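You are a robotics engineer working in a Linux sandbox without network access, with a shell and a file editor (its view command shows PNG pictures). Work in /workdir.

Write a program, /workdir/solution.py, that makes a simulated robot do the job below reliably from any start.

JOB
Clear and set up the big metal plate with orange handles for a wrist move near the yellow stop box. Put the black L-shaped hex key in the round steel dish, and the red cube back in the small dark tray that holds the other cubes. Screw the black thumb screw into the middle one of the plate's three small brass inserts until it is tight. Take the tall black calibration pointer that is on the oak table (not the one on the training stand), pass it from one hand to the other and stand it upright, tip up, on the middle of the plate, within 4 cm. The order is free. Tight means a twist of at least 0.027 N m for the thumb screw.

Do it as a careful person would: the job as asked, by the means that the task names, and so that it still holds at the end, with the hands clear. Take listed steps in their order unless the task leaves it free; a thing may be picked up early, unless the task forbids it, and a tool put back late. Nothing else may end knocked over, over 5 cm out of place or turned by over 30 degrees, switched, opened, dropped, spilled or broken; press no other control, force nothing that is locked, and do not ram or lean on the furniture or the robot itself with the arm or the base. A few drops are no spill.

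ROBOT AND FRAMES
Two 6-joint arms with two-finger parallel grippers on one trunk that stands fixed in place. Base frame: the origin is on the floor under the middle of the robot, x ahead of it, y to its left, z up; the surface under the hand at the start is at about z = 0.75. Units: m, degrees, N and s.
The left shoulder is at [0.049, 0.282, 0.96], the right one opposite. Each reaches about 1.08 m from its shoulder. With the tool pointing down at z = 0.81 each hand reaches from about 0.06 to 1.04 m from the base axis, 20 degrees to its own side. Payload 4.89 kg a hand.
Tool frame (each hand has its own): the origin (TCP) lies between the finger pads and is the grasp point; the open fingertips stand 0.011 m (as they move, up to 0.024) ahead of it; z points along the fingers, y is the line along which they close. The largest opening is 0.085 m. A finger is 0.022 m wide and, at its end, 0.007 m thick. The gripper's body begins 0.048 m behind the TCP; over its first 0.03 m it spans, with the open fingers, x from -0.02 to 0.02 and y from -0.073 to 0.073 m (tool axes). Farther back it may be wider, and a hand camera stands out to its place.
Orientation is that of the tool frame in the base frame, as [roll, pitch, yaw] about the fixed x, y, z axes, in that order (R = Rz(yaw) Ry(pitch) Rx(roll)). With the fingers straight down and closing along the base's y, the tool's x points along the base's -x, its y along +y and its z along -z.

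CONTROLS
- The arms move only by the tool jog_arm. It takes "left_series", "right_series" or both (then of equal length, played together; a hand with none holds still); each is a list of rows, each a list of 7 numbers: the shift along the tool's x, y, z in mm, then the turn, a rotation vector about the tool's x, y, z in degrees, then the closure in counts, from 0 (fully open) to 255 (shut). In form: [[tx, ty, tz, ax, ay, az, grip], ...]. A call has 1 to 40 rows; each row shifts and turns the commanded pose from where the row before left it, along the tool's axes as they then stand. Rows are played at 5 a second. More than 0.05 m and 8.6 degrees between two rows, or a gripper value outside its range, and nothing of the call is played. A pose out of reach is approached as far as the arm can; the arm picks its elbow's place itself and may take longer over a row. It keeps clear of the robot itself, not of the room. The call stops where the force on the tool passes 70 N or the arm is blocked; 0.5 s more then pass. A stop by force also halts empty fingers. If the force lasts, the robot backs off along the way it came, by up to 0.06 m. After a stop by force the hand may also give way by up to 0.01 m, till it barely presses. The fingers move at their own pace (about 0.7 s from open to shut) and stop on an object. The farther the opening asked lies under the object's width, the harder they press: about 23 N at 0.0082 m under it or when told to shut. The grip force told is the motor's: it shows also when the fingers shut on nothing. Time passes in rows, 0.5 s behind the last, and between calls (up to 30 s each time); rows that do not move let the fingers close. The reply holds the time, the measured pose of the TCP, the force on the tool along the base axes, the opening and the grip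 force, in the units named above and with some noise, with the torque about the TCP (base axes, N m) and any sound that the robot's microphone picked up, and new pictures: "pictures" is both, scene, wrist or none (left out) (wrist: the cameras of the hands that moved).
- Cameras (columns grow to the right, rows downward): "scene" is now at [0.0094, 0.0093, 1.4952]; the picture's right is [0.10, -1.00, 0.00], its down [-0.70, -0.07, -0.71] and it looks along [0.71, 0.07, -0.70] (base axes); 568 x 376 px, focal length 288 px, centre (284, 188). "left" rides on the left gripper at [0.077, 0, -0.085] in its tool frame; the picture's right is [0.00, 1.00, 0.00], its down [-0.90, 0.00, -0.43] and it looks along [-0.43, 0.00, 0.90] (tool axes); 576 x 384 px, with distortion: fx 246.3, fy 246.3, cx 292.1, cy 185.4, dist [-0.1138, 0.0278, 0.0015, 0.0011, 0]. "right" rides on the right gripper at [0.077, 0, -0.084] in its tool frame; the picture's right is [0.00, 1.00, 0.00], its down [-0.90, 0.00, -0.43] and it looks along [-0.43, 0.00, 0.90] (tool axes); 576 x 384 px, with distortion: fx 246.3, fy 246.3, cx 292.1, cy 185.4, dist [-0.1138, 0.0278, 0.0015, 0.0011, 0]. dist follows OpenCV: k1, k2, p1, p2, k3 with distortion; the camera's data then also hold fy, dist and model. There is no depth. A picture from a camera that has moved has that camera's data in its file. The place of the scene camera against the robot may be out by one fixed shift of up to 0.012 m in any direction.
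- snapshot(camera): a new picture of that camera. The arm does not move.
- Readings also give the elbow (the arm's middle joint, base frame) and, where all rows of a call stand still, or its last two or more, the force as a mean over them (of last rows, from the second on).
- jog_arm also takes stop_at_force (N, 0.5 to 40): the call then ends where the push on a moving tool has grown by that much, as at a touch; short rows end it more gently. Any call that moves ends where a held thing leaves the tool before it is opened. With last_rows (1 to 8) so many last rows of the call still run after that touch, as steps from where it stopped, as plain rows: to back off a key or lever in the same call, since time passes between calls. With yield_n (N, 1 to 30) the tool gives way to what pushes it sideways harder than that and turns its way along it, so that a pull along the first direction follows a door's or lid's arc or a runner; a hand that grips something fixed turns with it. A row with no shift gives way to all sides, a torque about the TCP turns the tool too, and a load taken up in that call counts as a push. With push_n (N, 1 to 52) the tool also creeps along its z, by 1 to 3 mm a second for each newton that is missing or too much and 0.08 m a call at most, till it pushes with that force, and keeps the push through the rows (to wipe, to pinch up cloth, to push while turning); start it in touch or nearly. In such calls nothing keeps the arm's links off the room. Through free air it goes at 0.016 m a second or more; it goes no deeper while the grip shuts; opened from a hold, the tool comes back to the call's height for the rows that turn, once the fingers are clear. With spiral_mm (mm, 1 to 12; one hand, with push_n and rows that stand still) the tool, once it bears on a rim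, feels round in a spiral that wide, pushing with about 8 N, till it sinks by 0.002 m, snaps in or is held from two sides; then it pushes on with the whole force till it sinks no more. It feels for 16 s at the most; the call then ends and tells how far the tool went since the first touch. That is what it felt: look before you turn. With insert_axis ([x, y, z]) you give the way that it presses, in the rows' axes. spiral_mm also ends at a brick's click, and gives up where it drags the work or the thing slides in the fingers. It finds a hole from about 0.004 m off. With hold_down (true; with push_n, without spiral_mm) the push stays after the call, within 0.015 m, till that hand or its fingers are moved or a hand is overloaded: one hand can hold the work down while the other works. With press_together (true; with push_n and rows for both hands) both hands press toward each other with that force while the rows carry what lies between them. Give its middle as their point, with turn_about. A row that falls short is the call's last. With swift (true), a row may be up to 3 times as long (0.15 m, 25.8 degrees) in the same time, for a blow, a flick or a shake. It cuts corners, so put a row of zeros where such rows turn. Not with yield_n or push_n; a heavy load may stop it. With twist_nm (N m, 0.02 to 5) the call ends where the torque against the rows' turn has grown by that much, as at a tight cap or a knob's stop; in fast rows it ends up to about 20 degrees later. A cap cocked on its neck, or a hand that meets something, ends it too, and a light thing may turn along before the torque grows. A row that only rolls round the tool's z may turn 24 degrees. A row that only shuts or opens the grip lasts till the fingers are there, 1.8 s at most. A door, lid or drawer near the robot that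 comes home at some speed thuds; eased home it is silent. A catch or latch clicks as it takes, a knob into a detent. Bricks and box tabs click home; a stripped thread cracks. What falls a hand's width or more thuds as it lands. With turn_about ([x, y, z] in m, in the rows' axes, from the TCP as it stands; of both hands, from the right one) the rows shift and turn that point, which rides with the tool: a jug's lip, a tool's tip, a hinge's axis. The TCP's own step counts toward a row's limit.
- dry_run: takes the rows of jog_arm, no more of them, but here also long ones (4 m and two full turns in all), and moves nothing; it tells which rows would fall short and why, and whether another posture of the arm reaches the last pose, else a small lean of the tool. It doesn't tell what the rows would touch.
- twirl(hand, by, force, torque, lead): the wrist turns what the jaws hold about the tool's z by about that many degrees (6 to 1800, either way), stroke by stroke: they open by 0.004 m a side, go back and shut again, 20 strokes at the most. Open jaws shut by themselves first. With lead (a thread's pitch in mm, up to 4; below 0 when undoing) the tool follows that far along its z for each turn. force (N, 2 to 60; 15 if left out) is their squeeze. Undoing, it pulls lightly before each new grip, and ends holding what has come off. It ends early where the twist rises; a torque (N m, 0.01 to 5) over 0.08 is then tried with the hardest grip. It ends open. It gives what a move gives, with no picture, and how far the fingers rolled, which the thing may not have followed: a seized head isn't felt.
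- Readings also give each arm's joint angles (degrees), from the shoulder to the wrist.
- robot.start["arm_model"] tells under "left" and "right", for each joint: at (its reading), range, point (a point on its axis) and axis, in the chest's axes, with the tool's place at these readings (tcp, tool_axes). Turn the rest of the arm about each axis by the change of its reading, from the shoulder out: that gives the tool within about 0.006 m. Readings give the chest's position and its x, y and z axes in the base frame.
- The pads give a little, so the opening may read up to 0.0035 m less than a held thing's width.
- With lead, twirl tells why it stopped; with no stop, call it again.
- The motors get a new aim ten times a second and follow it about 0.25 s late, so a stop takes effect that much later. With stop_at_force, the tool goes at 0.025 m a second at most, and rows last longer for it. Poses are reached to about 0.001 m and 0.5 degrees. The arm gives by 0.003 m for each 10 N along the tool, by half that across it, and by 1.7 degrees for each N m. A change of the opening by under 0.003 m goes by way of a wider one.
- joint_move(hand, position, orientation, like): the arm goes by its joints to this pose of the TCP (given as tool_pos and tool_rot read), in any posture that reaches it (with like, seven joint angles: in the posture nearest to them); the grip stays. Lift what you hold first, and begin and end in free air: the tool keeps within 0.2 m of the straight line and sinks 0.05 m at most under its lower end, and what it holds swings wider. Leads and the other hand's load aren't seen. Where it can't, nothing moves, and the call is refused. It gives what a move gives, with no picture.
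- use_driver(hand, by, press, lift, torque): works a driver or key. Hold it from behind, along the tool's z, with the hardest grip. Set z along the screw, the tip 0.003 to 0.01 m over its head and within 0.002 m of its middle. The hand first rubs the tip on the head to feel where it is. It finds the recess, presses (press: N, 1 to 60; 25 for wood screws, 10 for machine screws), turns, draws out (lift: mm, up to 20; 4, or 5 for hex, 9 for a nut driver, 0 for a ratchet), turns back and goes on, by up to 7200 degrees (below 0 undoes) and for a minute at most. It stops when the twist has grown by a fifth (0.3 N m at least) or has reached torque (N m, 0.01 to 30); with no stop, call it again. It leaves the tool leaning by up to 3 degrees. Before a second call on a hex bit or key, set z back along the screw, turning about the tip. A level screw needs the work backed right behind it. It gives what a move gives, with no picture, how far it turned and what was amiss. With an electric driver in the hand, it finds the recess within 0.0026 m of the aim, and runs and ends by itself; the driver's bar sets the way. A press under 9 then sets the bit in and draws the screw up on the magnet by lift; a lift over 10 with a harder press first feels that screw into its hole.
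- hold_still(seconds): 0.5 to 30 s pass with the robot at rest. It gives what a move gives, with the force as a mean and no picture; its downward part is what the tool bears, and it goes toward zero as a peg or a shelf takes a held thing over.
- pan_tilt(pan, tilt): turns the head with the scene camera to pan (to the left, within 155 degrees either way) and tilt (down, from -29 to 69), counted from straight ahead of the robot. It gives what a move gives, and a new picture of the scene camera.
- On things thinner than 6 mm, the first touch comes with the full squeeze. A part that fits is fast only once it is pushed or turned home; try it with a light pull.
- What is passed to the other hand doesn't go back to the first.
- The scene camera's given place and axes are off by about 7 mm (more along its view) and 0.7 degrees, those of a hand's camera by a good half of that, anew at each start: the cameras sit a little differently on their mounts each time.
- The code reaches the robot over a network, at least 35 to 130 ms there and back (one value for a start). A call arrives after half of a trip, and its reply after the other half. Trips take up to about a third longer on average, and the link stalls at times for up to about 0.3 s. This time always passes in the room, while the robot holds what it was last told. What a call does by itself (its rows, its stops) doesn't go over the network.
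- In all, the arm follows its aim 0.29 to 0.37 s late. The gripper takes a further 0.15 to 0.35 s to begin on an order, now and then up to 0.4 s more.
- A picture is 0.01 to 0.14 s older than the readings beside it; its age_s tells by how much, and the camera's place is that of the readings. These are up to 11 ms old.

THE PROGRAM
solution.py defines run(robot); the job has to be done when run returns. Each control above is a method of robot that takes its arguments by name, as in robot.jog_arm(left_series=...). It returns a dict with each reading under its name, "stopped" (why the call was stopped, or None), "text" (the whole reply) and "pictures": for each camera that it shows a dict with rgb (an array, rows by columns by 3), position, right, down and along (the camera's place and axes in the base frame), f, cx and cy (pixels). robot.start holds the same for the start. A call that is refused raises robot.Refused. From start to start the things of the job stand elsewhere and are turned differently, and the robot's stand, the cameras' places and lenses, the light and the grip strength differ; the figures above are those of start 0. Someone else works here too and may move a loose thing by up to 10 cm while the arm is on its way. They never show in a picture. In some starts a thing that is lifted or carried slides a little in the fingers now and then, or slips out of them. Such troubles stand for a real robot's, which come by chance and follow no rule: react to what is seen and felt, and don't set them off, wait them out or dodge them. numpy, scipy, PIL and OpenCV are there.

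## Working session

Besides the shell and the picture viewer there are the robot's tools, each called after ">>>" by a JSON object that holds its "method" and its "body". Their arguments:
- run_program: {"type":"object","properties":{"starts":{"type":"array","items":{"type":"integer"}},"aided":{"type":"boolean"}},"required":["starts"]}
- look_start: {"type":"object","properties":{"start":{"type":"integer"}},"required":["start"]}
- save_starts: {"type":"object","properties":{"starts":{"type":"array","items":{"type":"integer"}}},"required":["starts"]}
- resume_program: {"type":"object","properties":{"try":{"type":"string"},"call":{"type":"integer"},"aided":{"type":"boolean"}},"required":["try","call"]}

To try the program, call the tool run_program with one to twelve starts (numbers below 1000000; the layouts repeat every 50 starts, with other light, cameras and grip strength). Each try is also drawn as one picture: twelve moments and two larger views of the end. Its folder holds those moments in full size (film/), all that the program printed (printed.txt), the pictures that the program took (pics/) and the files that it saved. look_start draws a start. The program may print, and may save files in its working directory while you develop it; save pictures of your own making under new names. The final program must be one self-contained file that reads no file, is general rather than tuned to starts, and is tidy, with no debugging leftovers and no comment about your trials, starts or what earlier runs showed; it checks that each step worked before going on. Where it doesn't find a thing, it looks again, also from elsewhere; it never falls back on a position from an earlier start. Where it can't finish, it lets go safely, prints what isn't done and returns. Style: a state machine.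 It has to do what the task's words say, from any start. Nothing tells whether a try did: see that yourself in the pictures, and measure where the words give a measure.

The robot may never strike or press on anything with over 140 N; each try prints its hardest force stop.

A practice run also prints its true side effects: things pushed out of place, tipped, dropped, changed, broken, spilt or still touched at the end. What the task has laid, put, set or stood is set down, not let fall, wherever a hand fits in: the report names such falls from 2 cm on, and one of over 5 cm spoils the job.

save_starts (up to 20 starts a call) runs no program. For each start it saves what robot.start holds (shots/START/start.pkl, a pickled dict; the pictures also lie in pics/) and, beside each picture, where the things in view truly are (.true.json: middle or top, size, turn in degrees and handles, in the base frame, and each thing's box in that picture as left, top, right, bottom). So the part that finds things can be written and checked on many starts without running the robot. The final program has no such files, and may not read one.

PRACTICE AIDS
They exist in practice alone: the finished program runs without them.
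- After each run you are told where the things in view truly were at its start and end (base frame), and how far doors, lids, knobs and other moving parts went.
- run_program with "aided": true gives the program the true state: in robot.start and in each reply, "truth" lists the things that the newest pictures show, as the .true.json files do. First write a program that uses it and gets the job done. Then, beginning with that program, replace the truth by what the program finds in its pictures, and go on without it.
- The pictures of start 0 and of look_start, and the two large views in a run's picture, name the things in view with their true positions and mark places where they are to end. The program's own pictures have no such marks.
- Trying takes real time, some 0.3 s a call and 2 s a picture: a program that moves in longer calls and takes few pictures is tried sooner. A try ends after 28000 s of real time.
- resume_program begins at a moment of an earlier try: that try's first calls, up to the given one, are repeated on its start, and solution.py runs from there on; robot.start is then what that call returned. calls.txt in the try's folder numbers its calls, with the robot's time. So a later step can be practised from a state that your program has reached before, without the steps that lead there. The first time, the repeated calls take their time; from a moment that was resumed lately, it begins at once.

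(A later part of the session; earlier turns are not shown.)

View /workdir/dev/m2.png

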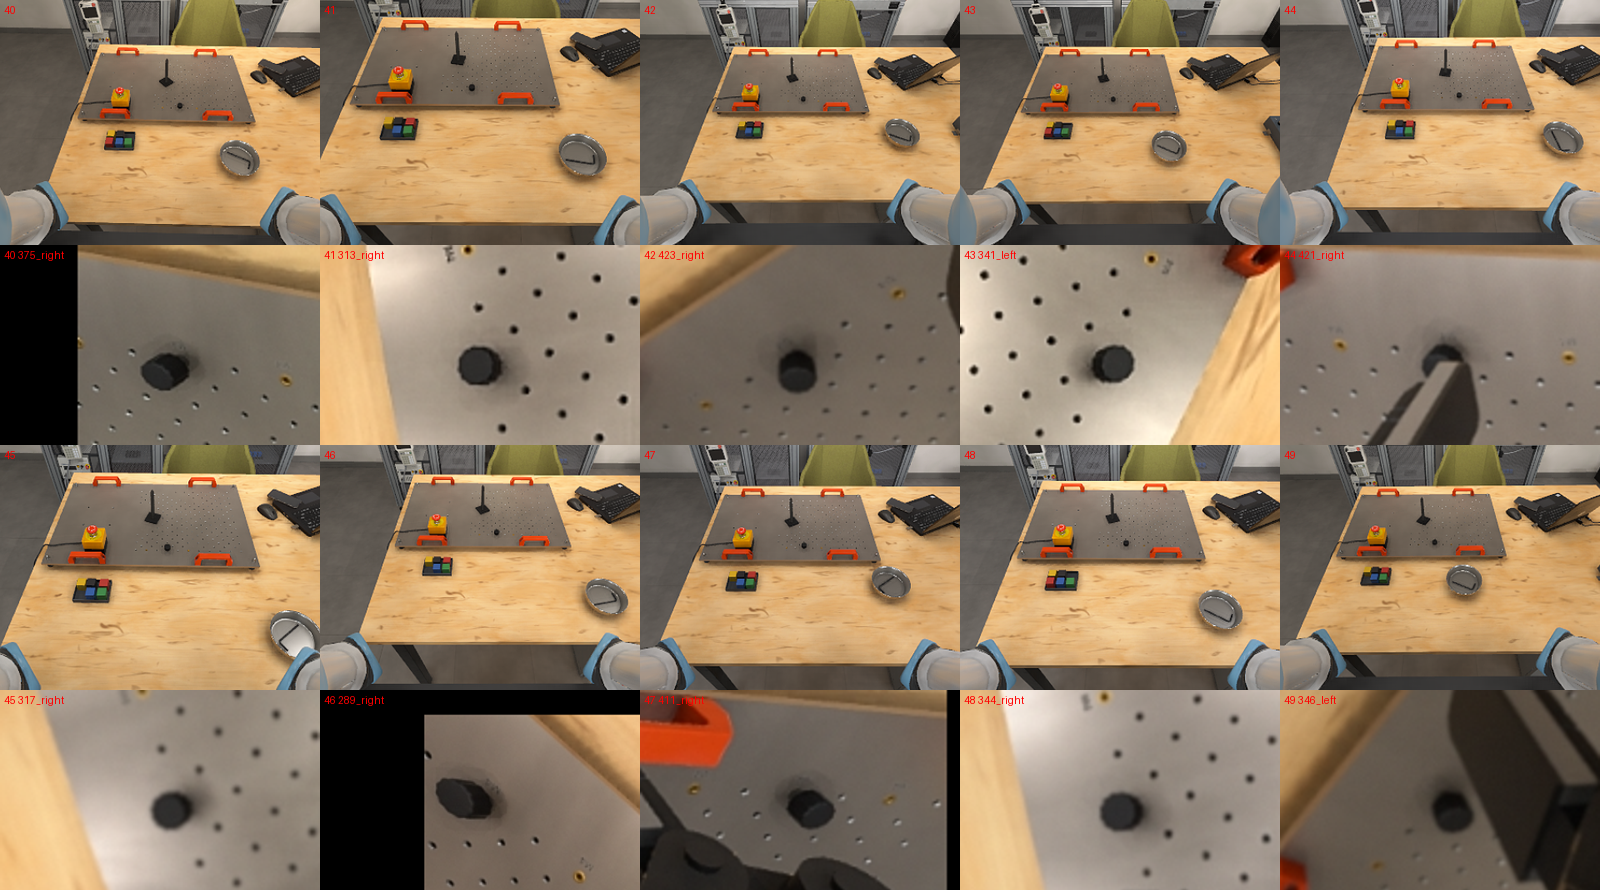

